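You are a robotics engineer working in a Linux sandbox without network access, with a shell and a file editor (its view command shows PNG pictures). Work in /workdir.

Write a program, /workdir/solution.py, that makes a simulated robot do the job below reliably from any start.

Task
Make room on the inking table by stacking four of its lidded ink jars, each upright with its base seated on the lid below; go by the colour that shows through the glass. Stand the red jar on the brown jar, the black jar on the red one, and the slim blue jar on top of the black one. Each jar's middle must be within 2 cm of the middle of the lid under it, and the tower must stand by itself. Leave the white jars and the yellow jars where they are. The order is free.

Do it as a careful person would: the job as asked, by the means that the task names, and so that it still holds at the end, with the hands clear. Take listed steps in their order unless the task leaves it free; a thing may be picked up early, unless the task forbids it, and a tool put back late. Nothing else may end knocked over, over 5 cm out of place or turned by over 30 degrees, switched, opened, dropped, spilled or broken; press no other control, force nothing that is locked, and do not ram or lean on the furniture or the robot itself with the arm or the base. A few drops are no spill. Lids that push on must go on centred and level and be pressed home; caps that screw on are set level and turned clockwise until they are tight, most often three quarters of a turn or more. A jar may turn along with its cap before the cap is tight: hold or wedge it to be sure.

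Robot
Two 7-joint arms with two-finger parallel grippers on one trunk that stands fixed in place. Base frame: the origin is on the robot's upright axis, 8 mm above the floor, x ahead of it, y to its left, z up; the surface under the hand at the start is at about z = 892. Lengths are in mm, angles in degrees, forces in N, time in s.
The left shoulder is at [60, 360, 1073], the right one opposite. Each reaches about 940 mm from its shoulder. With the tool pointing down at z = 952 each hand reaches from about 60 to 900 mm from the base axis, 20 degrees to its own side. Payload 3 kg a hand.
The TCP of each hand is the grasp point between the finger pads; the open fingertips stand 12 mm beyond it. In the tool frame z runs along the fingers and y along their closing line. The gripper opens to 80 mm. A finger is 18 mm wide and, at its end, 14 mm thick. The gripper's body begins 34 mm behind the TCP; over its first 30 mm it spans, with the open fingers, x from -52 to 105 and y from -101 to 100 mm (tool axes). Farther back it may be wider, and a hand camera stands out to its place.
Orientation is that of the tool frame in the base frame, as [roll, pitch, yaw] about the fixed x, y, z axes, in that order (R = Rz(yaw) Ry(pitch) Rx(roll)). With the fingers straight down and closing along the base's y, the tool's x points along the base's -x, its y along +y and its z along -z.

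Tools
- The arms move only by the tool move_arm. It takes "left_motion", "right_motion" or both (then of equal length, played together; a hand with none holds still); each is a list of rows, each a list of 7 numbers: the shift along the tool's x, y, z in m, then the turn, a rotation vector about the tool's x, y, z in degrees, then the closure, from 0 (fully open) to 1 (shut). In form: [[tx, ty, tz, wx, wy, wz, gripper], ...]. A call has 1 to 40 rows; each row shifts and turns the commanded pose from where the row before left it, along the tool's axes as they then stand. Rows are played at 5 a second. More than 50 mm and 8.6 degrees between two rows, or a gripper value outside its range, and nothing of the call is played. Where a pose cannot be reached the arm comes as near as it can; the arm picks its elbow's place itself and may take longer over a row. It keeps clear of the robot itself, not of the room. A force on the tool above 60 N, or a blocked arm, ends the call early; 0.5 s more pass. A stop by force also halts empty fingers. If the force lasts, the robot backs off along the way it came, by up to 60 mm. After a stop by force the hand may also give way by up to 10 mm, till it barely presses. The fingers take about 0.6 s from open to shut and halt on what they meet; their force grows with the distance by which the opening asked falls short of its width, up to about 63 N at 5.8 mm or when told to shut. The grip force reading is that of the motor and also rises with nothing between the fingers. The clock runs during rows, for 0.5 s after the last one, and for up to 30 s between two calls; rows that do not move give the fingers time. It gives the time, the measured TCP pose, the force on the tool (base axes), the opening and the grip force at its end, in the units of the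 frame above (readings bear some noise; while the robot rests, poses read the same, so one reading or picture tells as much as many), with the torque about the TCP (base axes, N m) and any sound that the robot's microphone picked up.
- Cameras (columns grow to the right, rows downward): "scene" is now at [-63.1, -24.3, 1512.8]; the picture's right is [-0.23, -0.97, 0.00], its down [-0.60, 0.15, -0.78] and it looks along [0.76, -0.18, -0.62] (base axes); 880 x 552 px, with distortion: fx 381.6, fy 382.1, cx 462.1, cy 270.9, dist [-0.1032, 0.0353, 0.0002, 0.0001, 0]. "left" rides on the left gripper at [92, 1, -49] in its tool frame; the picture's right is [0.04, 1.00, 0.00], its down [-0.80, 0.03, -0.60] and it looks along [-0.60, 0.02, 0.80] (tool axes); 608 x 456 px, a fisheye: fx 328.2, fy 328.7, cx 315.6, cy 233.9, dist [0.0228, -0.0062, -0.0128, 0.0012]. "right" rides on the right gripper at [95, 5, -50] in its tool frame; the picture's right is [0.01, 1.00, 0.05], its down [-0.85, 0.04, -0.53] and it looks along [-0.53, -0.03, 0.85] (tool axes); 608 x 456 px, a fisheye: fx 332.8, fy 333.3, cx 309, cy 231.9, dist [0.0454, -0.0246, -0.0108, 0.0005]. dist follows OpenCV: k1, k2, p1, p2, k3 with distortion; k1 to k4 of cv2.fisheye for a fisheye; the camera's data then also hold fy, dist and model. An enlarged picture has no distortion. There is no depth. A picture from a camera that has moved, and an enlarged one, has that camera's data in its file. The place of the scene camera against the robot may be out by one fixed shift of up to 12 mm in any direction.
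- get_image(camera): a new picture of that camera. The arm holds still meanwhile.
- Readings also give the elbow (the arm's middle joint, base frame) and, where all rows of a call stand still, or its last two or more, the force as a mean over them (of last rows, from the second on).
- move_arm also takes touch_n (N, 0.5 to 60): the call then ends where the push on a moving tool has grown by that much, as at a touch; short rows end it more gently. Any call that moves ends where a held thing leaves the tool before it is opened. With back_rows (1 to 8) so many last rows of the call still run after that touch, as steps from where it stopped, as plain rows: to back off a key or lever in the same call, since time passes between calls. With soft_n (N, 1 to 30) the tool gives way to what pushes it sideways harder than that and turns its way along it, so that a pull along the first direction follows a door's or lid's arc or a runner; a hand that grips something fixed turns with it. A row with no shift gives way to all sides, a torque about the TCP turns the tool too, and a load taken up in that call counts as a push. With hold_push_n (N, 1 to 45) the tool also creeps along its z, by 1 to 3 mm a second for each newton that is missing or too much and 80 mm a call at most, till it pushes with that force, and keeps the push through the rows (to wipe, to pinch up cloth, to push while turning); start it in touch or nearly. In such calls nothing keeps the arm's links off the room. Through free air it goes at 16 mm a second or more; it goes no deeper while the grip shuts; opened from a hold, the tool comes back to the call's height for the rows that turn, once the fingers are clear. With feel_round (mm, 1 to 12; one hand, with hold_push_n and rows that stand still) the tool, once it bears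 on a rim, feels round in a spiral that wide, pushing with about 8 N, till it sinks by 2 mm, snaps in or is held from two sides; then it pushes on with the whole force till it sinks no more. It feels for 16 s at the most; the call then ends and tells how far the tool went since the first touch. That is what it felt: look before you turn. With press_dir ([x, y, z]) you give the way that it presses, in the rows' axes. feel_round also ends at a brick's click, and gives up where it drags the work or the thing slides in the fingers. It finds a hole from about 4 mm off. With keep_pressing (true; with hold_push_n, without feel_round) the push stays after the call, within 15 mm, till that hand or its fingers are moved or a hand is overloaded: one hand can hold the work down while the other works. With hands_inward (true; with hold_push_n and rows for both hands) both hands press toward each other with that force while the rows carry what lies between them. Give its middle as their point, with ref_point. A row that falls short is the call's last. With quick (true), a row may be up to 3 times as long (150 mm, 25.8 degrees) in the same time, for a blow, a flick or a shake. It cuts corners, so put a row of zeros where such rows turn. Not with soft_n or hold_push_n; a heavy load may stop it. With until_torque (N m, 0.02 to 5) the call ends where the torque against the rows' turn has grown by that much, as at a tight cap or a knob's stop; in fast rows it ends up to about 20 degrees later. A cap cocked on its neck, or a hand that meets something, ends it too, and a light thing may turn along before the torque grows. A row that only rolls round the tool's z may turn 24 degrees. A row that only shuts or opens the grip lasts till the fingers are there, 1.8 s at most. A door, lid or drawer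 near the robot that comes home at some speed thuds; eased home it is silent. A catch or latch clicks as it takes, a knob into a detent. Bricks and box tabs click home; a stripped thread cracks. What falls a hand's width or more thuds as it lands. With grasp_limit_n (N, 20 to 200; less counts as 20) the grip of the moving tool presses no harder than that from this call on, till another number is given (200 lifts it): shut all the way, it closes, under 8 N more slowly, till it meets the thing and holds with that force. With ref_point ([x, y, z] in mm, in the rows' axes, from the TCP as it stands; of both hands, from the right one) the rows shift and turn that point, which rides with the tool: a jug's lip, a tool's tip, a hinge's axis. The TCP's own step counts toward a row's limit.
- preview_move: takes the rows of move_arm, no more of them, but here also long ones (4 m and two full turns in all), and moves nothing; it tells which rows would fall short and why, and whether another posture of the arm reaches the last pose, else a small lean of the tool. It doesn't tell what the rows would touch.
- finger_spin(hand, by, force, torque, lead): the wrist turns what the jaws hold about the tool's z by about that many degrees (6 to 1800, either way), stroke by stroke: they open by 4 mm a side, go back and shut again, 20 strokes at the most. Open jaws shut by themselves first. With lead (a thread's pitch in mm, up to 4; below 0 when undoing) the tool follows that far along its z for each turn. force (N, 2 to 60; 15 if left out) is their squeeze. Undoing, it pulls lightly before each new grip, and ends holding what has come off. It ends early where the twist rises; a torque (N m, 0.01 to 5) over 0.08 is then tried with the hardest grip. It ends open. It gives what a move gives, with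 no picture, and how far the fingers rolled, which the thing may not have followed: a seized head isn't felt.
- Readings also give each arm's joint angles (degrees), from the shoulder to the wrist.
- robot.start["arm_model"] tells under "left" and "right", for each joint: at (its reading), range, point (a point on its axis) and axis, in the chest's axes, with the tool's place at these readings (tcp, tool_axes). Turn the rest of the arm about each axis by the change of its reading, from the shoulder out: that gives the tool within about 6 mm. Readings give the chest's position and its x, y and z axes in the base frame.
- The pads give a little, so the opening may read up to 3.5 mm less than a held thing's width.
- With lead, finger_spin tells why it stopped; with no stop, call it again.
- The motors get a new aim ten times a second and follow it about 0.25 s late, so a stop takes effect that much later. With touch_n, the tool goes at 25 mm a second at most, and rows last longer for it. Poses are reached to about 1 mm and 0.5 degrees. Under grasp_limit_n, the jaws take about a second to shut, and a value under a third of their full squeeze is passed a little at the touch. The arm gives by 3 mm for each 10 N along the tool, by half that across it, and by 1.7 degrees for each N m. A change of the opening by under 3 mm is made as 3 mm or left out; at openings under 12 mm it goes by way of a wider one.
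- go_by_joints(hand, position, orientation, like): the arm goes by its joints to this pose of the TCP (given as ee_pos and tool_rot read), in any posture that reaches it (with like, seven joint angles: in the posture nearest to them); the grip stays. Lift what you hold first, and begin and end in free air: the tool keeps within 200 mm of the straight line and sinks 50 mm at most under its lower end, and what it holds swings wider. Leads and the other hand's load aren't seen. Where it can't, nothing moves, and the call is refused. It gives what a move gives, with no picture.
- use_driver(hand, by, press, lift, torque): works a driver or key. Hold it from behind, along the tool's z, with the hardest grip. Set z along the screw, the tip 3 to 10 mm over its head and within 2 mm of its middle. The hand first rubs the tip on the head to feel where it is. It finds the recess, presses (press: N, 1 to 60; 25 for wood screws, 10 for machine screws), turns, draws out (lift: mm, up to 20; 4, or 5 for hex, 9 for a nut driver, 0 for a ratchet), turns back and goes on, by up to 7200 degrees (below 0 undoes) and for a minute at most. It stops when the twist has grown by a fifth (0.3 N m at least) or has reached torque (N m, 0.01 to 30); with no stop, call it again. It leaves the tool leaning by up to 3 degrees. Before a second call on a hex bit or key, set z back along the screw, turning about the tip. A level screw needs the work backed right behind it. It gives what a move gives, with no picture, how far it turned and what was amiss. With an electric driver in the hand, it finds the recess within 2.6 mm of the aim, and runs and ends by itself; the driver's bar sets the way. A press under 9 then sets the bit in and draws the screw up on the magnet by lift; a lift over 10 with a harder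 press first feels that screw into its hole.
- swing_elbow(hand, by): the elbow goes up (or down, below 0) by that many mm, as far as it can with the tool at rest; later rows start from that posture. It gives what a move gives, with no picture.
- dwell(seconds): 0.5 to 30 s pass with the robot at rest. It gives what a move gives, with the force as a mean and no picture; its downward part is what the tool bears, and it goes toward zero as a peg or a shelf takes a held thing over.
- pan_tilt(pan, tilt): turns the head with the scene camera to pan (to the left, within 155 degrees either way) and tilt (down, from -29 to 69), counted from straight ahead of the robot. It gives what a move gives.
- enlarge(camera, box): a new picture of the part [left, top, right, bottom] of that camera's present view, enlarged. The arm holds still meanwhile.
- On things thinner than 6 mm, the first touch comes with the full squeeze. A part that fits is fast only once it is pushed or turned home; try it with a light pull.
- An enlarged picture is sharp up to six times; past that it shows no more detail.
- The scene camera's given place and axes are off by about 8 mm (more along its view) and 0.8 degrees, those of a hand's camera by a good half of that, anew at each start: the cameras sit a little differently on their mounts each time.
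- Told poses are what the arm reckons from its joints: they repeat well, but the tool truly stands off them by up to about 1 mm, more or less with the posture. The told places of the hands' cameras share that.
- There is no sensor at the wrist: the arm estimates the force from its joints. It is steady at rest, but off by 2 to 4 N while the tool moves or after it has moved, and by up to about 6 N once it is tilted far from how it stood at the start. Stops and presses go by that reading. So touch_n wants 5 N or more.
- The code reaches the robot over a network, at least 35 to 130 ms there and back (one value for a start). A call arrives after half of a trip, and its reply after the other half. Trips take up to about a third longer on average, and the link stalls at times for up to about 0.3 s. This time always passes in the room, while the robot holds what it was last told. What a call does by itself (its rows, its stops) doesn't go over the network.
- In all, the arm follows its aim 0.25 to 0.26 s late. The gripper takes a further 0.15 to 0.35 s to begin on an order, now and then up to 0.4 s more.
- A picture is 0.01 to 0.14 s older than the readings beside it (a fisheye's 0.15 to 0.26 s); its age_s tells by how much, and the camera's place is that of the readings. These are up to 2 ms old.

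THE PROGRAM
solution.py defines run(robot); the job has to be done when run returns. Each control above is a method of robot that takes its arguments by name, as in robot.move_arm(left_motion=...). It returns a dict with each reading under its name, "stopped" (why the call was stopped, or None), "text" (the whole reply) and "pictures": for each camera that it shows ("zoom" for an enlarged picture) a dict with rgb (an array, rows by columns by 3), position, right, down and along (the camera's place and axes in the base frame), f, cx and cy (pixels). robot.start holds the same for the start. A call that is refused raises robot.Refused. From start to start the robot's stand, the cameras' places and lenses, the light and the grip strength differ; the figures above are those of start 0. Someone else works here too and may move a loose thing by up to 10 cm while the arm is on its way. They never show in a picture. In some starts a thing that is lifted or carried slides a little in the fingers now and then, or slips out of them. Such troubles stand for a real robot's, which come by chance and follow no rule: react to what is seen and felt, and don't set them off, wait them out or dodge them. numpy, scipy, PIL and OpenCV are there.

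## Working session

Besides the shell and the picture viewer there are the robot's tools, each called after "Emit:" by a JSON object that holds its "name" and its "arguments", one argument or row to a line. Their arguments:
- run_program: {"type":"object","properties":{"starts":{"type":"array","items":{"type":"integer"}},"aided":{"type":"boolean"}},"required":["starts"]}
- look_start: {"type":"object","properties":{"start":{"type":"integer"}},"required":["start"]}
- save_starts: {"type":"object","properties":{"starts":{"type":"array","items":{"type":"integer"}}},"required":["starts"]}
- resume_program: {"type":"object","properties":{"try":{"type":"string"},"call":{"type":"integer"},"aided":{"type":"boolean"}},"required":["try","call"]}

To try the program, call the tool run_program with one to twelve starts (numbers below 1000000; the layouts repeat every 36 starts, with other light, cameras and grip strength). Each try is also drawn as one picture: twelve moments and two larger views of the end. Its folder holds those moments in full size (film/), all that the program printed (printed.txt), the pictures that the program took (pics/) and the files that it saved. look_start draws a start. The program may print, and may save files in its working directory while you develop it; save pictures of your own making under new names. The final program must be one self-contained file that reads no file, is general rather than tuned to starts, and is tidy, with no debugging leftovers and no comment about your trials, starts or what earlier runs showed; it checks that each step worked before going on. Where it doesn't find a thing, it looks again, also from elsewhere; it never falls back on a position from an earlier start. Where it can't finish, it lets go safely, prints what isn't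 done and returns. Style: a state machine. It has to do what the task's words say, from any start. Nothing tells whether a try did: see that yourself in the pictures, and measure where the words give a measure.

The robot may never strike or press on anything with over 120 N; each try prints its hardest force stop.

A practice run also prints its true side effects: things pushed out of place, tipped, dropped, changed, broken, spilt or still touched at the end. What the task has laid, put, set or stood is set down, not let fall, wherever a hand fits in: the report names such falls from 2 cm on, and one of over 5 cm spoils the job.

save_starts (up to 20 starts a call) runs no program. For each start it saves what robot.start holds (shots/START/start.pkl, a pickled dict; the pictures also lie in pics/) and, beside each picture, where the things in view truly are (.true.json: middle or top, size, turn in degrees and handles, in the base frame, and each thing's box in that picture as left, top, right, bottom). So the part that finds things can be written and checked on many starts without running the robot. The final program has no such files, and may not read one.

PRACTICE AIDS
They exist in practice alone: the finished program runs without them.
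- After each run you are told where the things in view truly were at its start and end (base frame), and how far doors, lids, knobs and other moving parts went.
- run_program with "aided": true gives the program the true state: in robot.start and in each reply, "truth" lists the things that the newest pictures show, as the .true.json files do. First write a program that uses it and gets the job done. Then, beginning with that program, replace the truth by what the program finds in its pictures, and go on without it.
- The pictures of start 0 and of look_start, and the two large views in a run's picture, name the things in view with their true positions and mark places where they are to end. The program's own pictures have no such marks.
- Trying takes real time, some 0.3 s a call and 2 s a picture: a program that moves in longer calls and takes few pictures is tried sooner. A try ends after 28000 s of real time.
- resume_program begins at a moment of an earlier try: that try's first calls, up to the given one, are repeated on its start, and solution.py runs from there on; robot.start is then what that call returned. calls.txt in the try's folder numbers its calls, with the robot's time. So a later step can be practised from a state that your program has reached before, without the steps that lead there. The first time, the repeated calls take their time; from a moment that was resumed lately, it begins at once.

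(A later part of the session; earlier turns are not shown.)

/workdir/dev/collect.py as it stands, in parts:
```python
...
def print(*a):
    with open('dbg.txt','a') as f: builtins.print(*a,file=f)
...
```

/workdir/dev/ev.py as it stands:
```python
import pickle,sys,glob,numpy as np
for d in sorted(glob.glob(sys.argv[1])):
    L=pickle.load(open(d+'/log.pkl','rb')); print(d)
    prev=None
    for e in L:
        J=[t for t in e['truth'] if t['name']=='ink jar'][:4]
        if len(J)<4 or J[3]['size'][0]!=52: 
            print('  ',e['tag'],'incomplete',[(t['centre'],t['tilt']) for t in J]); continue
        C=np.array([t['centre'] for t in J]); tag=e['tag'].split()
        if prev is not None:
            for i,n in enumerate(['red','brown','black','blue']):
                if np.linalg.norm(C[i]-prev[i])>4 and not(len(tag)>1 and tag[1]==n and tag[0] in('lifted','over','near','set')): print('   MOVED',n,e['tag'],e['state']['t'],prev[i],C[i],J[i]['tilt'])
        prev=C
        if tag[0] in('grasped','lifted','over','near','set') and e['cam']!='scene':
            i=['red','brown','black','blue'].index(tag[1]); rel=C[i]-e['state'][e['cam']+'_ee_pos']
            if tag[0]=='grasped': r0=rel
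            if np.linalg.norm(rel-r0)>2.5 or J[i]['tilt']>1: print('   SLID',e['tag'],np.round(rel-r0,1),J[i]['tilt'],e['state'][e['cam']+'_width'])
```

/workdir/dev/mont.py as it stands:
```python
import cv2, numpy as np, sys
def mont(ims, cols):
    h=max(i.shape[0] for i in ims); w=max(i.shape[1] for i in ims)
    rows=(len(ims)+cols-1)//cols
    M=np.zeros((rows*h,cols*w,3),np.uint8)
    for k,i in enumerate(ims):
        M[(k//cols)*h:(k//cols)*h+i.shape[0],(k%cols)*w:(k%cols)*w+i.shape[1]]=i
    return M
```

Emit:
{"name": "run_program", "arguments": {
  "starts": [17,2,3,9,11,13,14,18],
  "aided": true
}}

```text
start 17: the program ran to its end; ended at 107 s after 107 calls; force stops 0; side effects: none; picture: runs/006_start17/film.png
truly, at the start (base frame, mm): ink jar middle [619.0, -37.0, 929.0], turned -15.0 degrees; ink jar middle [630.0, -191.0, 929.0], turned -1.0 degrees; ink jar middle [782.0, -113.0, 932.0], turned -4.0 degrees; ink jar middle [736.0, 39.0, 937.0], turned 5.0 degrees; lid middle [579.0, -350.0, 965.0], turned 8.0 degrees; ink jar middle [579.0, -350.0, 934.0], turned 8.0 degrees; lid middle [646.0, -396.0, 960.0], turned -26.0 degrees; lid middle [630.0, -191.0, 955.0], turned -1.0 degrees; lid middle [782.0, 462.0, 1132.0], turned 53.0 degrees; ink jar middle [646.0, -396.0, 932.0], turned -26.0 degrees; lid middle [736.0, 39.0, 970.0], turned 5.0 degrees; drawing ink bottle middle [782.0, 462.0, 1019.0], turned 53.0 degrees; lid middle [619.0, -37.0, 955.0], turned -15.0 degrees; foil roll middle [803.0, -316.0, 960.0], turned 13.0 degrees; lid middle [575.0, -581.0, 945.0], turned 21.0 degrees; water spray bottle trigger middle [875.0, -346.0, 1081.0], turned to -0.0 degrees (shut 0.0, open 20.0)
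truly, at the end (base frame, mm): ink jar middle [630.0, -192.0, 991.0], turned -29.0 degrees; ink jar middle [630.0, -191.0, 929.0], turned -1.0 degrees; ink jar middle [630.0, -193.0, 1055.0], turned -7.0 degrees; ink jar middle [631.0, -193.0, 1126.0], turned -9.0 degrees; lid middle [631.0, -193.0, 1160.0], turned -9.0 degrees; lid middle [630.0, -193.0, 1083.0], turned -7.0 degrees; lid middle [579.0, -350.0, 965.0], turned 8.0 degrees; lid middle [782.0, 462.0, 1132.0], turned 53.0 degrees; lid middle [630.0, -192.0, 1017.0], turned -29.0 degrees; lid middle [646.0, -396.0, 960.0], turned -26.0 degrees; ink jar middle [579.0, -350.0, 934.0], turned 8.0 degrees; lid middle [575.0, -581.0, 945.0], turned 21.0 degrees
truly, parts that move: water spray bottle trigger turns from 0 (shut) to 20 (open) degrees: -0 at the start, -0 to -0 on the way, -0 at the end

start 2: the program ran to its end; ended at 111 s after 107 calls; force stops 0; side effects: none; picture: runs/006_start2/film.png
truly, at the start (base frame, mm): ink jar middle [661.0, 42.0, 920.0], turned 11.0 degrees; ink jar middle [683.0, -127.0, 920.0], turned -18.0 degrees; ink jar middle [815.0, 12.0, 923.0], turned 26.0 degrees; ink jar middle [763.0, 123.0, 928.0], turned 18.0 degrees; lid middle [671.0, -275.0, 956.0], turned 19.0 degrees; ink jar middle [671.0, -275.0, 925.0], turned 19.0 degrees; lid middle [745.0, -308.0, 951.0], turned -15.0 degrees; lid middle [683.0, -127.0, 946.0], turned -18.0 degrees; ink jar middle [745.0, -308.0, 923.0], turned -15.0 degrees; lid middle [661.0, 42.0, 946.0], turned 11.0 degrees; lid middle [709.0, -503.0, 936.0], turned 32.0 degrees; lid middle [763.0, 123.0, 961.0], turned 18.0 degrees; ink jar middle [709.0, -503.0, 915.0], turned 32.0 degrees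; beige rag middle [848.0, -415.0, 900.0], its own corners [[832.0, -523.0, 892.0], [926.0, -505.0, 893.0], [879.0, -356.0, 898.0], [736.0, -352.0, 894.0]], 73% lying open; lid middle [814.0, 12.0, 951.0], turned 26.0 degrees; lid middle [720.0, 560.0, 1104.0], turned 39.0 degrees
truly, at the end (base frame, mm): ink jar middle [682.0, -128.0, 982.0], turned -2.0 degrees; ink jar middle [683.0, -127.0, 920.0], turned -18.0 degrees; ink jar middle [681.0, -128.0, 1046.0], turned 19.0 degrees; ink jar middle [680.0, -128.0, 1117.0], turned -1.0 degrees; lid middle [720.0, 560.0, 1104.0], turned 39.0 degrees; lid middle [680.0, -128.0, 1151.0], turned -1.0 degrees
truly, parts that move: water spray bottle trigger turns from 0 (shut) to 20 (open) degrees: -0 at the start, -0 to -0 on the way, -0 at the end

start 3: the program ran to its end; ended at 111 s after 107 calls; force stops 0; side effects: none; picture: runs/006_start3/film.png
truly, at the start (base frame, mm): ink jar middle [661.0, -28.0, 936.0], turned 8.0 degrees; ink jar middle [666.0, -176.0, 936.0], turned -10.0 degrees; ink jar middle [819.0, -105.0, 939.0], turned -17.0 degrees; ink jar middle [775.0, 34.0, 944.0], turned 0.0 degrees; lid middle [624.0, -348.0, 972.0], turned 10.0 degrees; ink jar middle [624.0, -348.0, 941.0], turned 10.0 degrees; lid middle [691.0, -391.0, 967.0], turned -24.0 degrees; lid middle [666.0, -176.0, 962.0], turned -10.0 degrees; ink jar middle [691.0, -391.0, 939.0], turned -24.0 degrees; lid middle [661.0, -28.0, 962.0], turned 8.0 degrees; lid middle [775.0, 34.0, 977.0], turned 0.0 degrees; lid middle [627.0, -578.0, 952.0], turned 23.0 degrees; ink jar middle [627.0, -578.0, 931.0], turned 23.0 degrees; water spray bottle trigger middle [890.0, -342.0, 1087.0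], turned to -0.0 degrees (shut 0.0, open 20.0); lid middle [820.0, 467.0, 1148.0], turned 38.0 degrees; lid middle [819.0, -105.0, 967.0], turned -17.0 degrees
truly, at the end (base frame, mm): ink jar middle [666.0, -176.0, 998.0], turned -4.0 degrees; ink jar middle [666.0, -176.0, 936.0], turned -10.0 degrees; ink jar middle [666.0, -177.0, 1062.0], turned -18.0 degrees; ink jar middle [665.0, -178.0, 1133.0], turned -12.0 degrees; lid middle [665.0, -178.0, 1167.0], turned -12.0 degrees; lid middle [624.0, -348.0, 972.0], turned 10.0 degrees; lid middle [666.0, -177.0, 1090.0], turned -18.0 degrees; ink jar middle [624.0, -348.0, 941.0], turned 10.0 degrees
truly, parts that move: water spray bottle trigger turns from 0 (shut) to 20 (open) degrees: -0 at the start, -0 to -0 on the way, -0 at the end

start 9: the program ran to its end; ended at 107 s after 107 calls; force stops 0; side effects: none; picture: runs/006_start9/film.png
truly, at the start (base frame, mm): ink jar middle [677.0, -96.0, 932.0], turned -12.0 degrees; ink jar middle [674.0, -257.0, 932.0], turned -31.0 degrees; ink jar middle [828.0, -158.0, 934.0], turned -19.0 degrees; ink jar middle [787.0, -4.0, 939.0], turned 12.0 degrees; lid middle [634.0, -402.0, 968.0], turned 9.0 degrees; lid middle [674.0, -257.0, 958.0], turned -31.0 degrees; ink jar middle [634.0, -402.0, 937.0], turned 9.0 degrees; lid middle [701.0, -447.0, 963.0], turned -26.0 degrees; ink jar middle [701.0, -447.0, 934.0], turned -26.0 degrees; lid middle [677.0, -96.0, 958.0], turned -12.0 degrees; lid middle [845.0, 407.0, 1130.0], turned 13.0 degrees; lid middle [787.0, -4.0, 973.0], turned 12.0 degrees; water spray bottle trigger middle [851.0, -433.0, 1083.0], turned to -0.0 degrees (shut 0.0, open 20.0); lid middle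 [631.0, -632.0, 948.0], turned 21.0 degrees; ink jar middle [631.0, -632.0, 927.0], turned 21.0 degrees; lid middle [828.0, -158.0, 963.0], turned -19.0 degrees
truly, at the end (base frame, mm): ink jar middle [675.0, -257.0, 993.0], turned -26.0 degrees; ink jar middle [675.0, -257.0, 932.0], turned -31.0 degrees; ink jar middle [674.0, -257.0, 1057.0], turned -25.0 degrees; ink jar middle [674.0, -257.0, 1129.0], turned -5.0 degrees; lid middle [674.0, -257.0, 1162.0], turned -5.0 degrees; lid middle [674.0, -257.0, 1086.0], turned -25.0 degrees; lid middle [634.0, -402.0, 968.0], turned 9.0 degrees; lid middle [675.0, -257.0, 1019.0], turned -26.0 degrees
truly, parts that move: water spray bottle trigger turns from 0 (shut) to 20 (open) degrees: -0 at the start, -0 to -0 on the way, -0 at the end

start 11: the program crashed; ended at 51 s after 54 calls; force stops 0; side effects: table jar4 broken; table jar4/cap was pushed out of place; table jar8/cap is still touched; picture: runs/006_start11/film.png
truly, at the start (base frame, mm): ink jar middle [682.0, -21.0, 934.0], turned 6.0 degrees; ink jar middle [685.0, -184.0, 934.0], turned -14.0 degrees; ink jar middle [831.0, -70.0, 936.0], turned 2.0 degrees; ink jar middle [807.0, 66.0, 941.0], turned -8.0 degrees; fine grit bottle middle [605.0, 146.0, 970.0], turned 50.0 degrees; lid middle [656.0, -331.0, 970.0], turned 12.0 degrees; ink jar middle [656.0, -331.0, 939.0], turned 12.0 degrees; lid middle [685.0, -184.0, 960.0], turned -14.0 degrees; lid middle [725.0, -372.0, 965.0], turned -23.0 degrees; ink jar middle [725.0, -372.0, 936.0], turned -23.0 degrees; lid middle [807.0, 66.0, 975.0], turned -8.0 degrees; lid middle [682.0, -21.0, 960.0], turned 6.0 degrees; drawing ink bottle middle [827.0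, 482.0, 1025.0], turned 57.0 degrees; lid middle [666.0, -561.0, 950.0], turned 25.0 degrees; ink jar middle [666.0, -561.0, 929.0], turned 25.0 degrees; lid middle [831.0, -70.0, 965.0], turned 2.0 degrees
truly, at the end (base frame, mm): ink jar middle [44158.0, 1100.0, -59969.0], turned 5.0 degrees; ink jar middle [685.0, -184.0, 934.0], turned -14.0 degrees; ink jar middle [831.0, -68.0, 1014.0], turned 2.0 degrees; ink jar middle [807.0, 66.0, 941.0], turned -8.0 degrees; lid middle [831.0, -69.0, 1043.0], turned 2.0 degrees; lid middle [807.0, 66.0, 975.0], turned -8.0 degrees; lid middle [685.0, -184.0, 960.0], turned -14.0 degrees; foil roll middle [987.0, 105.0, 965.0], turned -165.0 degrees; lid middle [602.0, -228.0, 940.0], turned 40.0 degrees; water spray bottle middle [992.0, -350.0, 1017.0], turned 126.0 degrees; lid middle [656.0, -331.0, 970.0], turned 12.0 degrees; fine grit bottle middle [605.0, 146.0, 970.0], turned 50.0 degrees; lid middle [725.0, -372.0, 965.0], turned -23.0 degrees; ink jar middle [656.0, -331.0, 939.0], turned 12.0 degrees; ink jar middle [725.0, -372.0, 936.0], turned -23.0 degrees; water spray bottle trigger middle [1010.0, -375.0, 1085.0], turned to -0.0 degrees (shut 0.0, open 20.0)
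truly, parts that move: water spray bottle trigger turns from 0 (shut) to 20 (open) degrees: -0 at the start, -0 to -0 on the way, -0 at the end
Traceback (most recent call last):
  File "solution.py", line 93, in run
    r.go(h,[p[0]-30,p[1],q[2]+up+40],Rg)
    ~~~~^^^^^^^^^^^^^^^^^^^^^^^^^^^^^^^^
  File "solution.py", line 23, in go
    s.last=s.robot.move_arm(**{h+'_motion':s.rows(h,p1,R1,step)},**k)
           ~~~~~~~~~~~~~~~~^^^^^^^^^^^^^^^^^^^^^^^^^^^^^^^^^^^^^^^^^^
  File "solution.py", line 44, in move_arm
    z=robot.move_arm(**k); state.update(z); [print('NOTE',a,b) for a,b in z.items() if not a.startswith(('left_','right_','left joints','right joints','chest','head','t','pictures','stopped'))]; return state
Refused: Expecting ',' delimiter: line 1 column 200000 (char 199999)

start 13: the program ran to its end; ended at 113 s after 107 calls; force stops 0; side effects: none; picture: runs/006_start13/film.png
truly, at the start (base frame, mm): ink jar middle [614.0, 43.0, 935.0], turned 3.0 degrees; ink jar middle [622.0, -132.0, 935.0], turned -4.0 degrees; ink jar middle [776.0, -24.0, 937.0], turned 3.0 degrees; ink jar middle [736.0, 113.0, 942.0], turned -17.0 degrees; lid middle [584.0, -280.0, 971.0], turned 12.0 degrees; lid middle [653.0, -322.0, 966.0], turned -23.0 degrees; lid middle [622.0, -132.0, 961.0], turned -4.0 degrees; ink jar middle [584.0, -280.0, 940.0], turned 12.0 degrees; ink jar middle [653.0, -322.0, 937.0], turned -23.0 degrees; water spray bottle trigger middle [899.0, -379.0, 1086.0], turned to -0.0 degrees (shut 0.0, open 20.0); lid middle [614.0, 43.0, 961.0], turned 3.0 degrees; water spray bottle middle [895.0, -349.0, 1018.0], turned 96.0 degrees; lid middle [776.0, -24.0, 966.0], turned 3.0 degrees; lid middle [736.0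, 113.0, 976.0], turned -17.0 degrees; beige rag middle [742.0, -442.0, 914.0], its own corners [[712.0, -546.0, 907.0], [808.0, -541.0, 908.0], [780.0, -387.0, 912.0], [639.0, -365.0, 908.0]], 73% lying open; lid middle [593.0, -511.0, 951.0], turned 24.0 degrees
truly, at the end (base frame, mm): ink jar middle [623.0, -131.0, 996.0], turned -10.0 degrees; ink jar middle [622.0, -132.0, 935.0], turned -4.0 degrees; ink jar middle [624.0, -131.0, 1060.0], turned 0.0 degrees; ink jar middle [624.0, -131.0, 1132.0], turned -38.0 degrees; lid middle [624.0, -131.0, 1165.0], turned -38.0 degrees; lid middle [584.0, -280.0, 971.0], turned 12.0 degrees; lid middle [624.0, -131.0, 1089.0], turned 0.0 degrees; lid middle [752.0, 540.0, 1134.0], turned 25.0 degrees; lid middle [593.0, -511.0, 951.0], turned 24.0 degrees; lid middle [653.0, -322.0, 966.0], turned -23.0 degrees; ink jar middle [584.0, -280.0, 940.0], turned 12.0 degrees
truly, parts that move: water spray bottle trigger turns from 0 (shut) to 20 (open) degrees: -0 at the start, -0 to -0 on the way, -0 at the end

start 14: the program ran to its end; ended at 102 s after 100 calls; force stops 0; side effects: table jar8 tipped; table jar8 was dropped, not set down; picture: runs/006_start14/film.png
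truly, at the start (base frame, mm): ink jar middle [607.0, 2.0, 920.0], turned -12.0 degrees; ink jar middle [616.0, -168.0, 920.0], turned -23.0 degrees; ink jar middle [765.0, -74.0, 923.0], turned -9.0 degrees; ink jar middle [721.0, 70.0, 928.0], turned 4.0 degrees; lid middle [591.0, -332.0, 956.0], turned 12.0 degrees; lid middle [661.0, -373.0, 951.0], turned -22.0 degrees; foil roll middle [555.0, 219.0, 951.0], turned 108.0 degrees; ink jar middle [591.0, -332.0, 925.0], turned 12.0 degrees; lid middle [616.0, -168.0, 946.0], turned -23.0 degrees; ink jar middle [661.0, -373.0, 923.0], turned -22.0 degrees; water spray bottle trigger middle [838.0, -347.0, 1072.0], turned to -0.0 degrees (shut 0.0, open 20.0); lid middle [603.0, -562.0, 936.0], turned 25.0 degrees; lid middle [746.0, 497.0, 1103.0], turned 37.0 degrees; lid middle [721.0, 70.0, 961.0], turned 4.0 degrees; lid middle [607.0, 2.0, 946.0], turned -12.0 degrees; water spray bottle middle [862.0, -328.0, 1004.0], turned 38.0 degrees
truly, at the end (base frame, mm): ink jar middle [616.0, -169.0, 982.0], turned -27.0 degrees; ink jar middle [616.0, -168.0, 920.0], turned -23.0 degrees; ink jar middle [584.0, 159.0, 926.0], turned 57.0 degrees; ink jar middle [721.0, 68.0, 928.0], turned 4.0 degrees; lid middle [591.0, -332.0, 956.0], turned 12.0 degrees; lid middle [746.0, 497.0, 1103.0], turned 37.0 degrees; foil roll middle [554.0, 220.0, 951.0], turned 109.0 degrees; lid middle [616.0, -169.0, 1008.0], turned -27.0 degrees; lid middle [661.0, -373.0, 951.0], turned -22.0 degrees; ink jar middle [591.0, -332.0, 925.0], turned 12.0 degrees
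truly, parts that move: water spray bottle trigger turns from 0 (shut) to 20 (open) degrees: -0 at the start, -0 to -0 on the way, -0 at the end
LOST t: 80.6
left_ee_pos: [399.7, 397.9, 1318.6]
left_tool_rot: [179.4, 18.0, 137.9]
left_wrist_force: [-2.6, -0.6, -1.7]
left_wrist_torque: [0.38, -0.54, 0.0]
left_width: 80.0
left_finger_force: 0.1
left_joint angles: [-11.4, -42.7, -2.1, 124.2, 12.9, 87.5, -54.4]
left_elbow: [-91.0, 332.9, 1360.9]
right_ee_pos: [723.1, 70.9, 1149.0]
right_tool_rot: [-179.9, 9.9, -146.9]
right_wrist_force: [0.8, -0.9, 0.2]
right_wrist_torque: [0.23, 0.2, -0.04]
right_width: 0.0
right_finger_force: 47.5
right_joint angles: [21.7, 56.4, 40.4, 27.7, -34.6, 91.4, 6.4]
right_elbow: [317.3, -199.9, 1196.2]
right joints allow a turn about the tool's z of: [120.0, -210.0]
chest position: [0.1, 0.1, 1073.1]
chest axes: [[1.0, 0.0, -0.0001], [0.0, 1.0, -0.0001], [0.0001, 0.0001, 1.0]]
head pan, tilt: [0.1, 33.0]

start 18: the program ran to its end; ended at 111 s after 107 calls; force stops 0; side effects: none; picture: runs/006_start18/film.png
truly, at the start (base frame, mm): ink jar middle [636.0, -33.0, 932.0], turned -14.0 degrees; ink jar middle [653.0, -186.0, 932.0], turned 4.0 degrees; ink jar middle [808.0, -84.0, 934.0], turned 14.0 degrees; ink jar middle [767.0, 47.0, 939.0], turned 11.0 degrees; lid middle [612.0, -341.0, 968.0], turned 11.0 degrees; ink jar middle [612.0, -341.0, 937.0], turned 11.0 degrees; lid middle [681.0, -383.0, 963.0], turned -23.0 degrees; lid middle [653.0, -186.0, 958.0], turned 4.0 degrees; foil roll middle [588.0, 134.0, 963.0], turned -107.0 degrees; ink jar middle [681.0, -383.0, 934.0], turned -23.0 degrees; lid middle [767.0, 47.0, 973.0], turned 11.0 degrees; lid middle [619.0, -571.0, 948.0], turned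 24.0 degrees; water spray bottle trigger middle [858.0, -371.0, 1083.0], turned to -0.0 degrees (shut 0.0, open 20.0); lid middle [636.0, -33.0, 958.0], turned -14.0 degrees; lid middle [774.0, 485.0, 1137.0], turned 51.0 degrees; ink jar middle [619.0, -571.0, 927.0], turned 24.0 degrees
truly, at the end (base frame, mm): ink jar middle [654.0, -186.0, 993.0], turned -28.0 degrees; ink jar middle [653.0, -186.0, 932.0], turned 4.0 degrees; ink jar middle [654.0, -186.0, 1057.0], turned 11.0 degrees; ink jar middle [653.0, -186.0, 1129.0], turned -3.0 degrees; lid middle [653.0, -186.0, 1162.0], turned -3.0 degrees; lid middle [654.0, -186.0, 1086.0], turned 11.0 degrees; lid middle [612.0, -341.0, 968.0], turned 11.0 degrees; lid middle [774.0, 485.0, 1137.0], turned 51.0 degrees; lid middle [654.0, -186.0, 1019.0], turned -28.0 degrees; ink jar middle [612.0, -341.0, 937.0], turned 11.0 degrees
truly, parts that move: water spray bottle trigger turns from 0 (shut) to 20 (open) degrees: -0 at the start, -0 to -0 on the way, -0 at the end
```

```bash
cd /workdir && python3 dev/ev.py 'runs/006*' | cut -c1-150 | grep -v "incomplete" | head -40; echo; grep -A22 "JAR red" runs/006_start11/dbg.txt | cut -c1-250 | sed 's/ q \[[^]]*\]//' | tail -16; echo; grep -A18 "JAR black" runs/006_start14/dbg.txt | cut -c1-260 | sed 's/ q \[[^]]*\]//' | tail -12;  grep -A14 "JAR blue" runs/006_start14/dbg.txt | cut -c1-260 | sed 's/ q \[[^]]*\]//' | tail -8
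```

```text
runs/006_start11
   MOVED red left red 34.5 [ 684. -183.  996.] [ 680. -170. 1074.] 0
   MOVED red parked red 38.5 [ 680. -170. 1074.] [ 392. -406. 1296.] 15
   MOVED red hover black 44.2 [ 392. -406. 1296.] [ 44158.   1100. -59969.] 27
runs/006_start13
runs/006_start14
   MOVED black left black 63.2 [ 616. -170. 1046.] [ 611. -155. 1126.] 1
   MOVED black parked black 67.2 [ 611. -155. 1126.] [ 393. -406. 1295.] 15
   MOVED black hover blue 72.5 [ 393. -406. 1295.] [ 716.   85. 1011.] 10
   MOVED black low blue 73.5 [ 716.   85. 1011.] [ 722.   74. 1007.] 33
   MOVED black grasped blue 76.7 [ 722.   74. 1007.] [ 726.   73. 1000.] 3
   MOVED black over blue 80.6 [ 724.   72. 1000.] [584. 159. 926.] 180
   SLID over blue [  -1.6   -0.9 -123.2] 0 0.0
runs/006_start17
runs/006_start18
runs/006_start2
   MOVED red left red 34.4 [ 683. -127.  988.] [ 682. -128.  982.] 0
runs/006_start3
runs/006_start9

t 21.9 aim [682. -21. 958.] at [682.3, -20.2, 957.8] [179.9, 0.1, -151.4] F [-0.8, -2.4, 0.2] [0.1, 0.01, 0.06] w 79.9 0.0 None []
t 23.5 aim None at [682.4, -20.2, 957.9] [-180.0, 0.1, -151.4] F [-0.6, -2.2, 0.4] [0.08, 0.04, 0.05] w 49.9 34.0 None []
  TRUTH grasped 23.5 [([682.0, -20.0, 934.0], 0), ([685.0, -184.0, 934.0], 0), ([831.0, -70.0, 936.0], 0), ([807.0, 66.0, 941.0], 0)]
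t 24.5 aim [ 682.  -21. 1036.] at [682.2, -21.6, 1036.3] [180.0, 0.0, -151.5] F [-0.3, -1.8, -2.2] [0.12, 0.24, -0.14] w 49.9 33.9 None []
  TRUTH lifted 24.5 [([681.0, -21.0, 1012.0], 0), ([685.0, -184.0, 934.0], 0), ([831.0, -70.0, 936.0], 0), ([807.0, 66.0, 941.0], 0)]
t 26.2 aim [ 652.  -21. 1059.] at [652.7, -20.8, 1059.2] [-180.0, 0.1, -151.4] F [-0.7, -2.0, -1.1] [0.04, 0.09, 0.05] w 49.9 33.5 None []
t 27.8 aim [ 685. -184. 1064.] at [685.4, -183.7, 1063.5] [179.8, -0.3, -164.3] F [0.1, -1.6, -1.8] [0.03, 0.05, -0.02] w 49.9 33.3 None []
  TRUTH over 27.8 [([684.0, -183.0, 1039.0], 0), ([685.0, -184.0, 934.0], 0), ([831.0, -70.0, 936.0], 0), ([807.0, 66.0, 941.0], 0)]
t 28.9 aim [ 685. -184. 1034.] at [684.6, -184.3, 1033.9] [-179.9, 0.2, -164.3] F [0.6, -0.8, -1.6] [0.05, 0.19, 0.03] w 49.9 33.4 None []
  TRUTH near 28.9 [([684.0, -184.0, 1010.0], 0), ([685.0, -184.0, 934.0], 0), ([831.0, -70.0, 936.0], 0), ([807.0, 66.0, 941.0], 0)]
t 31.5 aim [ 685. -184. 1013.] at [685.2, -183.8, 1019.8] [-179.9, 0.2, -164.3] F [-0.5, -3.4, 0.5] [0.29, 0.17, 0.04] w 49.9 33.5 stopped in row 10 (right hand): the force on the tool changed by as much
  TRUTH set 31.5 [([684.0, -183.0, 996.0], 0), ([685.0, -184.0, 934.0], 0), ([831.0, -70.0, 936.0], 0), ([807.0, 66.0, 941.0], 0)]
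t 33.1 aim None at [685.1, -183.8, 1019.7] [-179.9, 0.2, -164.3] F [-0.6, -2.6, -0.3] [0.23, 0.14, 0.03] w 79.7 0.4 None []
t 34.5 aim [ 685. -184. 1099.] at [684.9, -185.0, 1097.7] [-180.0, -0.2, -164.2] F [0.3, -1.0, -0.5] [0.01, 0.17, -0.25] w 79.7 0.1 None []
  TRUTH released 34.5 [([680.0, -170.0, 1074.0], 0), ([685.0, -184.0, 934.0], 0), ([831.0, -70.0, 936.0], 0), ([807.0, 66.0, 941.0], 0)]
t 36.3 aim [ 585. -184. 1280.] at [585.2, -183.8, 1280.7] [-180.0, -0.1, -164.3] F [-0.3, -1.6, -2.0] [0.04, 0.05, -0.16] w 79.7 0.0 None []

t 48.7 aim [765. -74. 949.] at [765.3, -74.0, 949.5] [-179.8, 0.1, -158.3] F [0.1, -0.9, 2.9] [0.18, 0.16, -0.04] w 80.0 0.1 None []
t 50.8 aim None at [765.3, -74.0, 949.5] [-179.8, 0.1, -158.3] F [0.4, -1.1, 3.0] [0.17, 0.2, -0.05] w 49.9 61.5 None []
  TRUTH grasped 50.8 [([616.0, -169.0, 982.0], 0), ([616.0, -168.0, 920.0], 0), ([765.0, -74.0, 923.0], 0), ([721.0, 70.0, 928.0], 0)]
t 51.8 aim [ 765.  -74. 1027.] at [765.0, -73.4, 1026.2] [-179.9, 0.0, -157.7] F [0.3, -1.2, -2.3] [0.31, 0.09, -0.12] w 49.9 60.9 None []
  TRUTH lifted 51.8 [([616.0, -169.0, 982.0], 0), ([616.0, -168.0, 920.0], 0), ([764.0, -73.0, 1000.0], 0), ([721.0, 70.0, 928.0], 0)]
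t 53.1 aim [ 735.  -74. 1112.] at [734.9, -74.1, 1112.3] [-179.9, 0.0, -157.7] F [-0.5, -0.7, -1.9] [0.11, 0.01, -0.06] w 49.9 60.9 None []
t 55.3 aim [ 616. -169. 1117.] at [616.4, -168.1, 1117.3] [179.9, 0.1, -161.3] F [-1.0, -0.8, -1.6] [0.22, -0.06, -0.1] w 49.9 61.3 None []
  TRUTH over 55.3 [([616.0, -169.0, 982.0], 0), ([616.0, -168.0, 920.0], 0), ([616.0, -168.0, 1091.0], 0), ([721.0, 70.0, 928.0], 0)]
t 57.3 aim [ 616. -169. 1087.] at [615.7, -169.6, 1087.3] [179.9, 0.1, -161.3] F [1.7, 0.4, -0.3] [0.1, 0.33, 0.06] w 49.9 60.3 None []
  TRUTH near 57.3 [([616.0, -169.0, 982.0], 0), ([616.0, -168.0, 920.0], 0), ([615.0, -169.0, 1060.0], 0), ([721.0, 70.0, 928.0], 0)]
t 60.0 aim [ 616. -169. 1066.] at [616.1, -170.2, 1072.5] [-180.0, 0.0, -160.8] F [-0.5, 0.2, 0.1] [-0.02, 0.0, 0.05] w 49.9 60.4 stopped in row 11 (right hand): the force on the tool changed by as much as was aske
  TRUTH set 60.0 [([616.0, -169.0, 982.0], 0), ([616.0, -168.0, 920.0], 0), ([616.0, -170.0, 1046.0], 0), ([721.0, 70.0, 928.0], 0)]
t 74.6 aim [721.  70. 959.] at [723.0, 71.9, 1015.6] [179.2, 10.3, -147.0] F [0.1, -2.8, 3.9] [0.3, 0.06, -0.09] w 80.0 0.0 stopped in row 2 (right hand): the force on the tool changed by as much as was asked; the c
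t 76.7 aim None at [722.5, 71.0, 1025.8] [-179.8, 10.1, -146.9] F [1.3, -0.9, 18.2] [0.03, -0.03, -0.05] w 49.6 61.9 None []
  TRUTH grasped 76.7 [([616.0, -169.0, 982.0], 0), ([616.0, -168.0, 920.0], 0), ([726.0, 73.0, 1000.0], 3), ([722.0, 69.0, 928.0], 0)]
t 77.5 aim [ 721.   70. 1037.] at [721.0, 69.6, 1025.6] [179.9, 9.7, -147.0] F [0.8, 0.3, 1.9] [0.15, 0.09, -0.1] w 49.6 61.9 None []
  TRUTH lifted 77.5 [([616.0, -169.0, 982.0], 0), ([616.0, -168.0, 920.0], 0), ([724.0, 72.0, 1000.0], 3), ([722.0, 69.0, 928.0], 0)]
t 79.1 aim [ 691.   70. 1145.] at [691.8, 69.9, 1143.6] [179.9, 10.0, -147.0] F [0.1, -0.7, 0.0] [0.13, 0.03, -0.01] w 0.0 24.6 stopped in row 4 (right hand): the held thing left the tool; the commanded pose is now 
t 80.6 aim [ 724.   72. 1150.] at [723.1, 70.9, 1149.0] [-179.9, 9.9, -146.9] F [0.8, -0.9, 0.2] [0.23, 0.2, -0.04] w 0.0 47.5 None []
  TRUTH over 80.6 [([616.0, -169.0, 982.0], 0), ([616.0, -168.0, 920.0], 0), ([584.0, 159.0, 926.0], 180), ([721.0, 68.0, 928.0], 0)]
```

```bash
cd /workdir && python3 -c "
import sys,pickle; sys.path.insert(0,'dev')
from mont import *
L=pickle.load(open('runs/006_start11/log.pkl','rb'))
ims=[cv2.resize(e['pic']['rgb'][:,:,::-1],(400,300),interpolation=cv2.INTER_AREA) for e in L if e['tag'] in('grasped red','lifted red','over red','parked red') and (e['cam']!='scene' or 'park' in e['tag'])]
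cv2.imwrite('dev/m0.png',mont(ims,4))"
```

```text
(no output)
```

View /workdir/dev/m0.png

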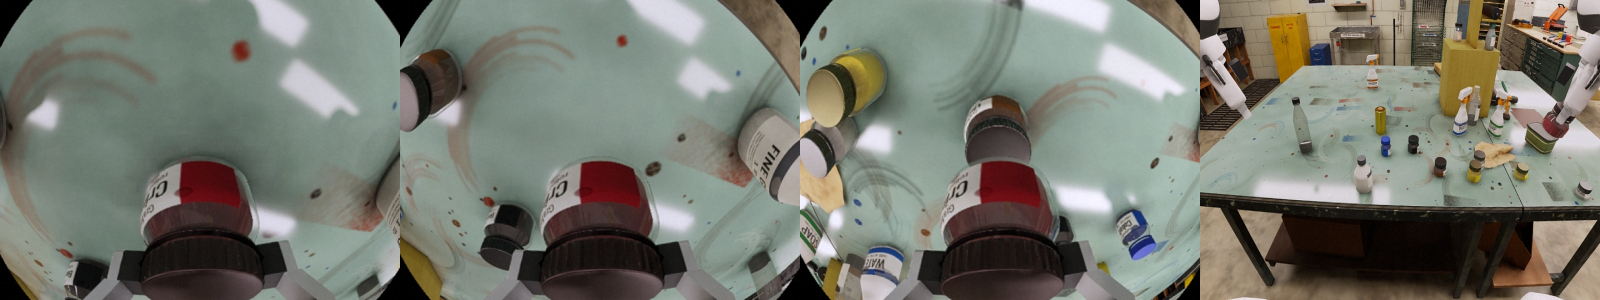

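```bash
cd /workdir && cat > dev/p1.py <<'E'
"""Stack four ink jars: red on brown, black on red, blue on black.

Lengths are in mm and angles in degrees, in the robot's base frame.
"""
from dataclasses import dataclass, replace
from itertools import product

import cv2
import numpy as np
from scipy import ndimage
from scipy.optimize import least_squares
from scipy.spatial import cKDTree
from scipy.spatial.transform import Rotation

ORDER = ("brown", "red", "black", "blue")
SIDE = {"left": 1, "right": -1}
UP = np.array([0.0, 0.0, 1.0])
AREA = np.array([[380.0, -680.0], [1140.0, 680.0]])  # part of the room that is mapped
TABLE_GUESS = 900.0  # only seeds the measurement of the table's height


def unit(v):
    return v / np.maximum(np.linalg.norm(v, axis=-1, keepdims=True), 1e-9)


def apart(a, b):
    """Horizontal distance of two points."""
    return float(np.hypot(a[0] - b[0], a[1] - b[1]))


def lattice(*axes):
    return np.stack(np.meshgrid(*axes, indexing="ij"), axis=-1).astype(np.float32)


def span(half, step):
    return step * np.arange(-round(half / step), round(half / step) + 1)


def area_grid(step, heights):
    return lattice(*(np.arange(low, high, step) for low, high in AREA.T), heights)


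# ---------------------------------------------------------------- pictures

class View:
    """A picture with the model of the camera that took it."""

    def __init__(self, camera, picture):
        self.camera = camera
        self.told_position = np.array(picture["position"], float)
        self.told_axes = np.array([picture[k] for k in ("right", "down", "along")], float).T
        self.position, self.axes = self.told_position, self.told_axes
        self.focal = np.array([picture["f"], picture.get("fy", picture["f"])], np.float32)
        self.centre = np.array([picture["cx"], picture["cy"]], np.float32)
        self.fisheye = picture.get("model") == "fisheye"
        self.dist = [float(k) for k in picture.get("dist", [])]
        rgb = cv2.GaussianBlur(np.asarray(picture["rgb"], np.float32), (0, 0), 0.8)
        self.tone = np.log(rgb + 10)
        self.size = rgb.shape[:2]
        self.open = np.ones(self.size, bool)  # pixels that the robot doesn't hide

    def correct(self, error):
        """Apply a mounting error: a shift and a turn in the camera's own axes."""
        self.position = self.told_position + self.told_axes @ error[:3]
        self.axes = self.told_axes @ Rotation.from_rotvec(error[3:], degrees=True).as_matrix()

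    def bend(self, angle):
        k1, k2, k3, k4 = self.dist
        a2 = angle * angle
        return angle * (1 + a2 * (k1 + a2 * (k2 + a2 * (k3 + a2 * k4))))

    def project(self, points):
        """Pixels of points; what the lens can't see lands far outside the picture."""
        local = (points.reshape(-1, 3) - self.position).astype(np.float32) @ np.float32(self.axes)
        off = np.hypot(local[:, 0], local[:, 1]) + 1e-6
        angle = np.arctan2(off, local[:, 2])
        radius = self.bend(angle) if self.fisheye else np.tan(angle)
        pixels = local[:, :2] * (radius / off)[:, None] * self.focal + self.centre
        pixels[angle > 1.0] = -1000
        return pixels.reshape(*points.shape[:-1], 2)

    def rays(self, pixels):
        """Directions of pixels, in the camera's axes."""
        flat = (pixels - self.centre) / self.focal
        radius = np.linalg.norm(flat, axis=-1, keepdims=True)
        steps = np.linspace(0, 1.2, 200)
        angle = np.interp(radius, self.bend(steps), steps) if self.fisheye else np.arctan(radius)
        return np.concatenate([unit(flat) * np.sin(angle), np.cos(angle)], axis=-1)

    def all_rays(self):
        return self.rays(lattice(*map(np.arange, self.size))[..., ::-1])

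    def ground(self, rays, z):
        """The x and y at which rays meet the level z."""
        rays = rays @ self.axes.T
        reach = (z - self.position[2]) / np.minimum(rays[..., 2:], -1e-3)
        return self.position[:2] + rays[..., :2] * reach


def sample(image, pixels):
    """Values of an image at pixels, and zero outside it."""
    flat = np.float32(pixels).reshape(-1, 2)
    block = np.pad(flat, ((0, -len(flat) % 1024), (0, 0))).reshape(-1, 1024, 2)
    values = cv2.remap(np.asarray(image, np.float32), block, None, cv2.INTER_LINEAR)
    return values.reshape(-1, *image.shape[2:])[:len(flat)].reshape(pixels.shape[:-1] + image.shape[2:])


def disc(radius):
    return cv2.getStructuringElement(cv2.MORPH_ELLIPSE, (2 * radius + 1,) * 2)


def hue(tone):
    """Red and blue against green, as logarithms."""
    return tone[..., ::2] - tone[..., 1:2]


def in_area(xy):
    return ((xy > AREA[0]) & (xy < AREA[1])).all(axis=-1)


def bare_table(view, table):
    """The pixels that show the table's own colour, and that colour all over the picture."""
    mapped = in_area(view.ground(view.all_rays(), table)) & view.open
    colours = view.tone[mapped][::50]
    weight = np.array([3, 3, 1])
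    keys = np.column_stack([hue(colours), colours[:, 1]]) * weight
    commonest = cKDTree(keys).query_ball_point(keys, 0.15, return_length=True).argmax()
    paint = colours[commonest]
    small = (view.size[1] // 8, view.size[0] // 8)
    for tint, darker, lighter in ((0.08, 0.3, 0.25), (0.06, 0.18, 0.18), (0.05, 0.14, 0.14)):
        off = view.tone - paint
        bare = (np.linalg.norm(hue(off), axis=-1) < tint) & view.open
        bare &= (off[..., 1] > -darker) & (off[..., 1] < lighter)
        sums = np.dstack([view.tone, np.ones(view.size, np.float32)]) * bare[..., None]
        sums = cv2.resize(sums, small, interpolation=cv2.INTER_AREA)
        sums = cv2.GaussianBlur(sums, (0, 0), 5) + 0.01 * sums.mean(axis=(0, 1))
        paint = cv2.resize(sums[..., :3] / sums[..., 3:], view.size[::-1])
    return bare, paint


def paint_spots(view, bare, table):
    """Rays to the small, round ink spots on the table."""
    step = 1.5
    pixels = view.project(area_grid(step, [table])[:, :, 0])
    green = sample(view.tone[..., 1], pixels)
    depth = cv2.GaussianBlur(green, (0, 0), 5) - cv2.GaussianBlur(green, (0, 0), 2.2)
    alone = cv2.blur(sample(bare, pixels), (25, 25)) > 0.6
    i, j = np.nonzero((depth == cv2.dilate(depth, disc(5))) & (depth > 0.04) & alone)
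    di, dj = np.gradient(depth)
    curve = np.stack([d[i, j] for d in (*np.gradient(di), *np.gradient(dj))], -1).reshape(-1, 2, 2)
    steep, flat = np.linalg.eigvalsh(curve).T
    keep = flat < 0.5 * steep
    slope = np.stack([di[i, j], dj[i, j]], -1)[keep, :, None]
    cells = np.column_stack([i, j])[keep] - np.linalg.solve(curve[keep], slope)[..., 0]
    points = np.column_stack([AREA[0] + step * cells, np.full(len(cells), table)])
    return view.rays(view.project(points))


def calibrate(views, spots):
    """The table's height and the cameras' mounting errors that make the spots agree."""
    cameras = sorted({view.camera for view in views})
    spread = np.concatenate([[9] * 3 + [0.8] * 3 if c == "scene" else [3] * 3 + [0.4] * 3 for c in cameras])
    owner = np.concatenate([np.full(len(rays), k) for k, rays in enumerate(spots)])

    def errors(x):
        return dict(zip(cameras, x[1:].reshape(-1, 6)))

    def places(x):
        for view in views:
            view.correct(errors(x)[view.camera])
        return np.vstack([view.ground(rays, x[0]) for view, rays in zip(views, spots)])

    def misfit(x, pairs, gate):
        xy = places(x)
        gaps = xy[pairs[:, 0]] - xy[pairs[:, 1]]
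        damping = np.sqrt(1 + (gaps ** 2).sum(axis=1, keepdims=True) / (gate / 2) ** 2)
        return np.concatenate([(gaps / damping).ravel() / (gate / 2), x[1:] / spread])

    x = np.concatenate([[TABLE_GUESS], np.zeros(len(spread))])
    for gate in (30, 18, 10, 5, 3):
        pairs = cKDTree(places(x)).query_pairs(gate, output_type="ndarray")
        pairs = pairs[owner[pairs[:, 0]] != owner[pairs[:, 1]]]
        x = least_squares(misfit, x, args=(pairs, gate), x_scale=np.append(10, spread)).x
    places(x)
    return float(x[0]), errors(x), len(np.unique(pairs)) / len(owner)
E
cat > dev/data.py <<'E'
import pickle,glob,numpy as np,json
H=dict(red=61,brown=61,black=66,blue=76); NAMES=['red','brown','black','blue']
def runs(pat='runs/00[456]_*'): return sorted(glob.glob('/workdir/'+pat))
def load(d): return pickle.load(open(d+'/log.pkl','rb'))
def truth(e):
    J=[t for t in e['truth'] if t['name']=='ink jar'][:4]
    return {n:np.array([*t['centre'][:2],t['foot_top_z'][1]+3]) for n,t in zip(NAMES,J)}
def table(L): return truth(L[0])['brown'][2]-61
def survey(L,tag): return [e for e in L if len(e['tag'])==2 and e['tag'][0]==tag and e['tag'][1]!='S']
E
cat > dev/t1.py <<'E'
import sys,time; sys.path.insert(0,'/workdir/dev')
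from p1 import *; import data
np.set_printoptions(precision=1,suppress=True,linewidth=200)
for d in data.runs():
    L=data.load(d)
    for tag in 'ab':
        S=data.survey(L,tag)
        if not S: continue
        t0=time.time()
        V=[View(e['cam'],e['pic']) for e in S]
        B=[bare_table(v,900)[0] for v in V]; P=[paint_spots(v,b,900) for v,b in zip(V,B)]
        z,E,fr=calibrate(V,P)
        if tag=='a': print(d[-11:],sum(len(p) for p in P),'dz %.1f fr %.2f'%(z-data.table(L),fr),E['left'][:3],E['right'][:3],E['scene'][:3],end=' '); E0=E
        else: print('| b: dz %.1f'%(z-data.table(L)),*[(E[c]-E0[c])[:3] for c in ('left','right')],'%.1fs'%(time.time()-t0),end='')
    print()
E
python3 dev/t1.py
```

```text
/004_start1 278 dz -1.7 fr 0.82 [-3.7  2.   1.3] [ 1.  -1.2  0.3] [2.2 4.8 8.9] | b: dz -0.9 [-2.3 -0.6  5.9] [0.2 1.6 6.8] 1.4s
/004_start5 256 dz -2.3 fr 0.90 [-2.4 -0.8 -3.5] [-1.4  4.3 -1.5] [11.5 -1.5 16.6] | b: dz -3.4 [-2.1 -0.   4.3] [ 0.3 -0.   2.5] 1.3s
/004_start7 271 dz 2.3 fr 0.86 [0.9 1.2 0.2] [ 0.8  2.8 -3.3] [11.2  6.8  6.9] | b: dz -0.4 [ 4.  -0.4 -2.3] [ 2.  -4.1 -1.6] 1.4s
/004_start8 261 dz 0.2 fr 0.95 [ -0.1   2.  -11.5] [ 2.6 -2.4 -0.5] [-9.6  0.8  1.8] | b: dz -0.4 [-1.2  0.1  1.7] [0.  0.7 4.6] 1.5s
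005_start10 307 dz 0.2 fr 0.93 [ 0.7  2.5 -2.5] [-3.2  0.3  8.7] [-15.1  10.   10.1] | b: dz -4.0 [ 1.  -1.7 -4.1] [-0.9 -2.4 -3.4] 1.5s
005_start12 273 dz -1.3 fr 0.84 [ 3.   1.3 -0.1] [-3.4 -2.8 -0.9] [8.2 9.7 0.9] | b: dz -2.9 [1.9 0.7 2.5] [ 1.8  2.4 -0.3] 1.4s
005_start15 344 dz -4.8 fr 0.86 [4.1 0.3 0.2] [ 3.6 -2.8  4.2] [1.  5.9 5.5] | b: dz 0.3 [-4.9  2.4 -5.4] [-3.   3.6 -4.8] 1.5s
005_start16 265 dz 2.4 fr 0.94 [ 1.8 -0.7  4. ] [8.7 2.  0.9] [  7.    7.2 -11. ] | b: dz 2.5 [0.5 0.1 0.5] [ 0.4 -0.3 -0.3] 1.3s
005_start17 329 dz 0.7 fr 0.94 [  2.5   8.8 -12.7] [ 3.   2.8 -2.8] [ 9.3 -3.2  4.5] | b: dz -0.5 [ 0.5 -0.6  0.3] [ 0.1 -0.8  0. ] 1.4s
005_start19 271 dz 1.8 fr 0.80 [ 4.1 -1.3 -1. ] [-0.4  2.3  0.2] [-1.8 -7.6 -0. ] | b: dz -1.0 [-1.9 -0.9  4.7] [-0.7 -1.9  6. ] 1.2s
/005_start4 297 dz 1.6 fr 0.94 [ 1.5 -0.5  3.5] [-1.6  3.8  4.9] [ 0.5 -1.4  2.6] | b: dz 0.2 [-1.2 -0.8 -2.2] [-0.3 -0.6 -2.5] 1.3s
/005_start6 293 dz -0.2 fr 0.77 [ 2.7 -2.7 -0.8] [ 1.5 -1.3 -8.5] [ 2.5  3.7 -9. ] | b: dz 0.5 [-0.2  1.1 -1.1] [-0.3  1.4 -1.1] 1.5s
006_start11 263 dz 1.4 fr 0.90 [3.  1.3 5.8] [ 1.7 -2.1  5.6] [ 6.3 -6.6 -6.3] 
006_start13 339 dz -0.5 fr 0.92 [-5.1  3.5 -0.1] [ 1.7 -1.3 -8. ] [-3.5 -1.6  8. ] | b: dz -1.4 [-0.5  0.5  1.5] [ 0.3 -1.9  1.2] 1.4s
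006_start14 336 dz 0.3 fr 0.87 [ 4.8 -0.5 -1.7] [0.1 1.5 2.3] [-6.1  1.3 -2.2] | b: dz -0.1 [ 4.7  2.6 -1.1] [-0.7 -1.2 -1.6] 1.5s
006_start17 330 dz 1.7 fr 0.81 [  1.8   8.3 -11.2] [ 4.3  1.3 -1.6] [ 7.6 -2.1  6.8] | b: dz -0.2 [-0.1 -0.5 -0.6] [-0.9 -0.3  0.1] 1.2s
006_start18 304 dz 0.2 fr 0.94 [-0.9  4.3  3.2] [ 2.9 -2.9  0.4] [-4.7  8.7 -4.9] | b: dz -0.1 [ 0.7 -0.7 -0.5] [-0.4 -0.6 -0.3] 1.4s
/006_start2 283 dz -2.6 fr 0.89 [ 0.2 -0.6  0.1] [ 5.8 -4.3 -5.4] [-7.6 -4.5 -1.4] | b: dz 0.0 [ 0.4 -0.4  2.5] [-0.8  1.4 -0.5] 1.7s
/006_start3 303 dz 0.7 fr 0.77 [-1.4  2.7 -1.4] [ 4.4 -2.1  8.7] [ 2.4 -5.6  5.6] | b: dz -0.7 [ 1.4 -1.5  1.5] [ 1.1 -0.6  1.1] 1.4s
/006_start9 299 dz -1.2 fr 0.89 [-2.1 -1.   9.7] [-0.4 -1.8  0.3] [ 1.8 -5.  20.4] | b: dz -3.0 [0.8 1.8 0.5] [ 1.4 -2.  -2.6] 1.3s
```

```bash
cd /workdir && cat > dev/t2.py <<'E'
import sys,time,pickle,os; sys.path.insert(0,'/workdir/dev')
from p1 import *; import data
np.set_printoptions(precision=2,suppress=True,linewidth=200)
def cal(views,spots,fs=0.0,pv=0.0,gates=(30,18,10,6,4,3)):
    cams=sorted({v.camera for v in views}); n=len(views)
    spread=np.concatenate([([9]*3+[.8]*3 if c=='scene' else [4,4,6]+[.5]*3)+[fs+1e-6,fs*200+1e-6,fs*200+1e-6] for c in cams]+([[pv]*3*n] if pv else []))
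    owner=np.concatenate([np.full(len(r),k) for k,r in enumerate(spots)])
    for v in views: v.correct(np.zeros(6))
    pix=[v.project(v.position+100*r@v.axes.T).astype(float) for v,r in zip(views,spots)]
    def places(x):
        E=dict(zip(cams,x[1:28].reshape(-1,9))); out=[]
        for k,(v,p) in enumerate(zip(views,pix)):
            e=E[v.camera].copy()
            if pv: e[3:6]+=x[28+3*k:31+3*k]
            v.correct(e[:6]); out.append(v.ground(v.rays((p-v.centre+e[7:9])/(1+e[6])+v.centre),x[0]))
        return np.vstack(out)
    def gaps(x,pairs,W):
        xy=places(x); return (W@(xy[pairs[:,0]]-xy[pairs[:,1]])[...,None])[...,0]
    def mis(x,pairs,W,gate):
        g=gaps(x,pairs,W)/(gate/3); return np.concatenate([(g/np.sqrt(1+(g**2).sum(1,keepdims=True)/4)).ravel(),x[1:]/spread])
    x=np.concatenate([[900],np.zeros(len(spread))])
    for gate in gates:
        xy=places(x)
        pairs=cKDTree(xy).query_pairs(gate,output_type='ndarray'); pairs=pairs[owner[pairs[:,0]]!=owner[pairs[:,1]]]
        eye=np.array([v.position for v in views])[owner]; f=np.array([v.focal[0] for v in views])[owner]
        s=(xy-eye[:,:2])/(eye[:,2:]-x[0]); rng2=(1+(s**2).sum(1))*(eye[:,2]-x[0])**2
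        C=(np.eye(2)+s[:,:,None]*s[:,None])*(rng2/f**2*.3**2)[:,None,None]
        W=np.linalg.inv(np.linalg.cholesky(C[pairs].sum(1)))
        x=least_squares(mis,x,args=(pairs,W,gate),x_scale=np.append(10,spread)).x
    g=np.linalg.norm(gaps(x,pairs,W),axis=1)
    return x,np.median(g),len(np.unique(pairs))/len(owner)
D=[]
for d in data.runs('runs/00[56]*'):
    L=data.load(d); row=[]
    for tag in 'ab':
        S=data.survey(L,tag)
        if not S: continue
        V=[View(e['cam'],e['pic']) for e in S]
        P=[paint_spots(v,bare_table(v,900)[0],900) for v in V]
        for v in V: v.tone=v.open=None
        row.append((V,P))
    if len(row)==2: D.append((d,data.table(L),row))
for kw in (dict(),dict(fs=.02),dict(pv=.1),dict(fs=.02,pv=.1)):
    out=[];F=[]
    for d,z,row in D:
        (a,ga,fa),(b,gb,fb)=[cal(*r,**kw) for r in row]
        out.append([a[0]-z,b[0]-z,*(a-b)[1:4],*(a-b)[10:13],ga,gb,fa,fb]); F.append([a[7]*100,b[7]*100,a[8],b[8],a[16]*100,b[16]*100])
    out=np.array(out); print(kw,np.sqrt((out**2).mean(0)),out[:,:2].mean(),out[:,-2:].min())
    if kw.get('fs') and not kw.get('pv'): print(np.array(F)[:8])
E
time python3 dev/t2.py
```

```text
{} [1.81 1.83 2.55 1.63 3.09 1.28 1.5  3.12 0.94 1.   0.89 0.89] -0.23583684553782025 0.7747440273037542
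{'fs': 0.02} [1.8  1.7  2.33 1.48 3.19 1.85 2.01 4.27 0.88 0.96 0.89 0.89] -0.3279617361671285 0.7747440273037542
[[-0.14  0.2   4.07  5.07  0.93  0.01]
 [-0.13  1.13  4.27  3.26  0.02  1.57]
 [ 0.15 -0.01 -1.91 -4.12  0.03  1.58]
 [-0.06  0.04 -2.61 -0.24  0.52  0.51]
 [ 0.12  0.17 -0.11  0.63  0.48  0.39]
 [-0.13  0.01  4.33 -0.61 -0.67  0.03]
 [ 0.22  0.03 -0.06 -0.74 -0.17  0.31]
 [ 0.03  0.54  1.16  3.53  0.14  0.27]]
{'pv': 0.1} [2.41 1.51 1.28 1.84 2.72 1.08 1.36 2.96 0.47 0.42 0.93 0.92] 1.1922114081884387 0.7747440273037542
{'fs': 0.02, 'pv': 0.1} [2.36 1.56 1.31 1.96 3.24 1.04 1.36 2.92 0.44 0.39 0.93 0.92] 0.9919992227610502 0.7747440273037542
real	3m6.623s
user	6m4.617s
sys	0m0.964s
```

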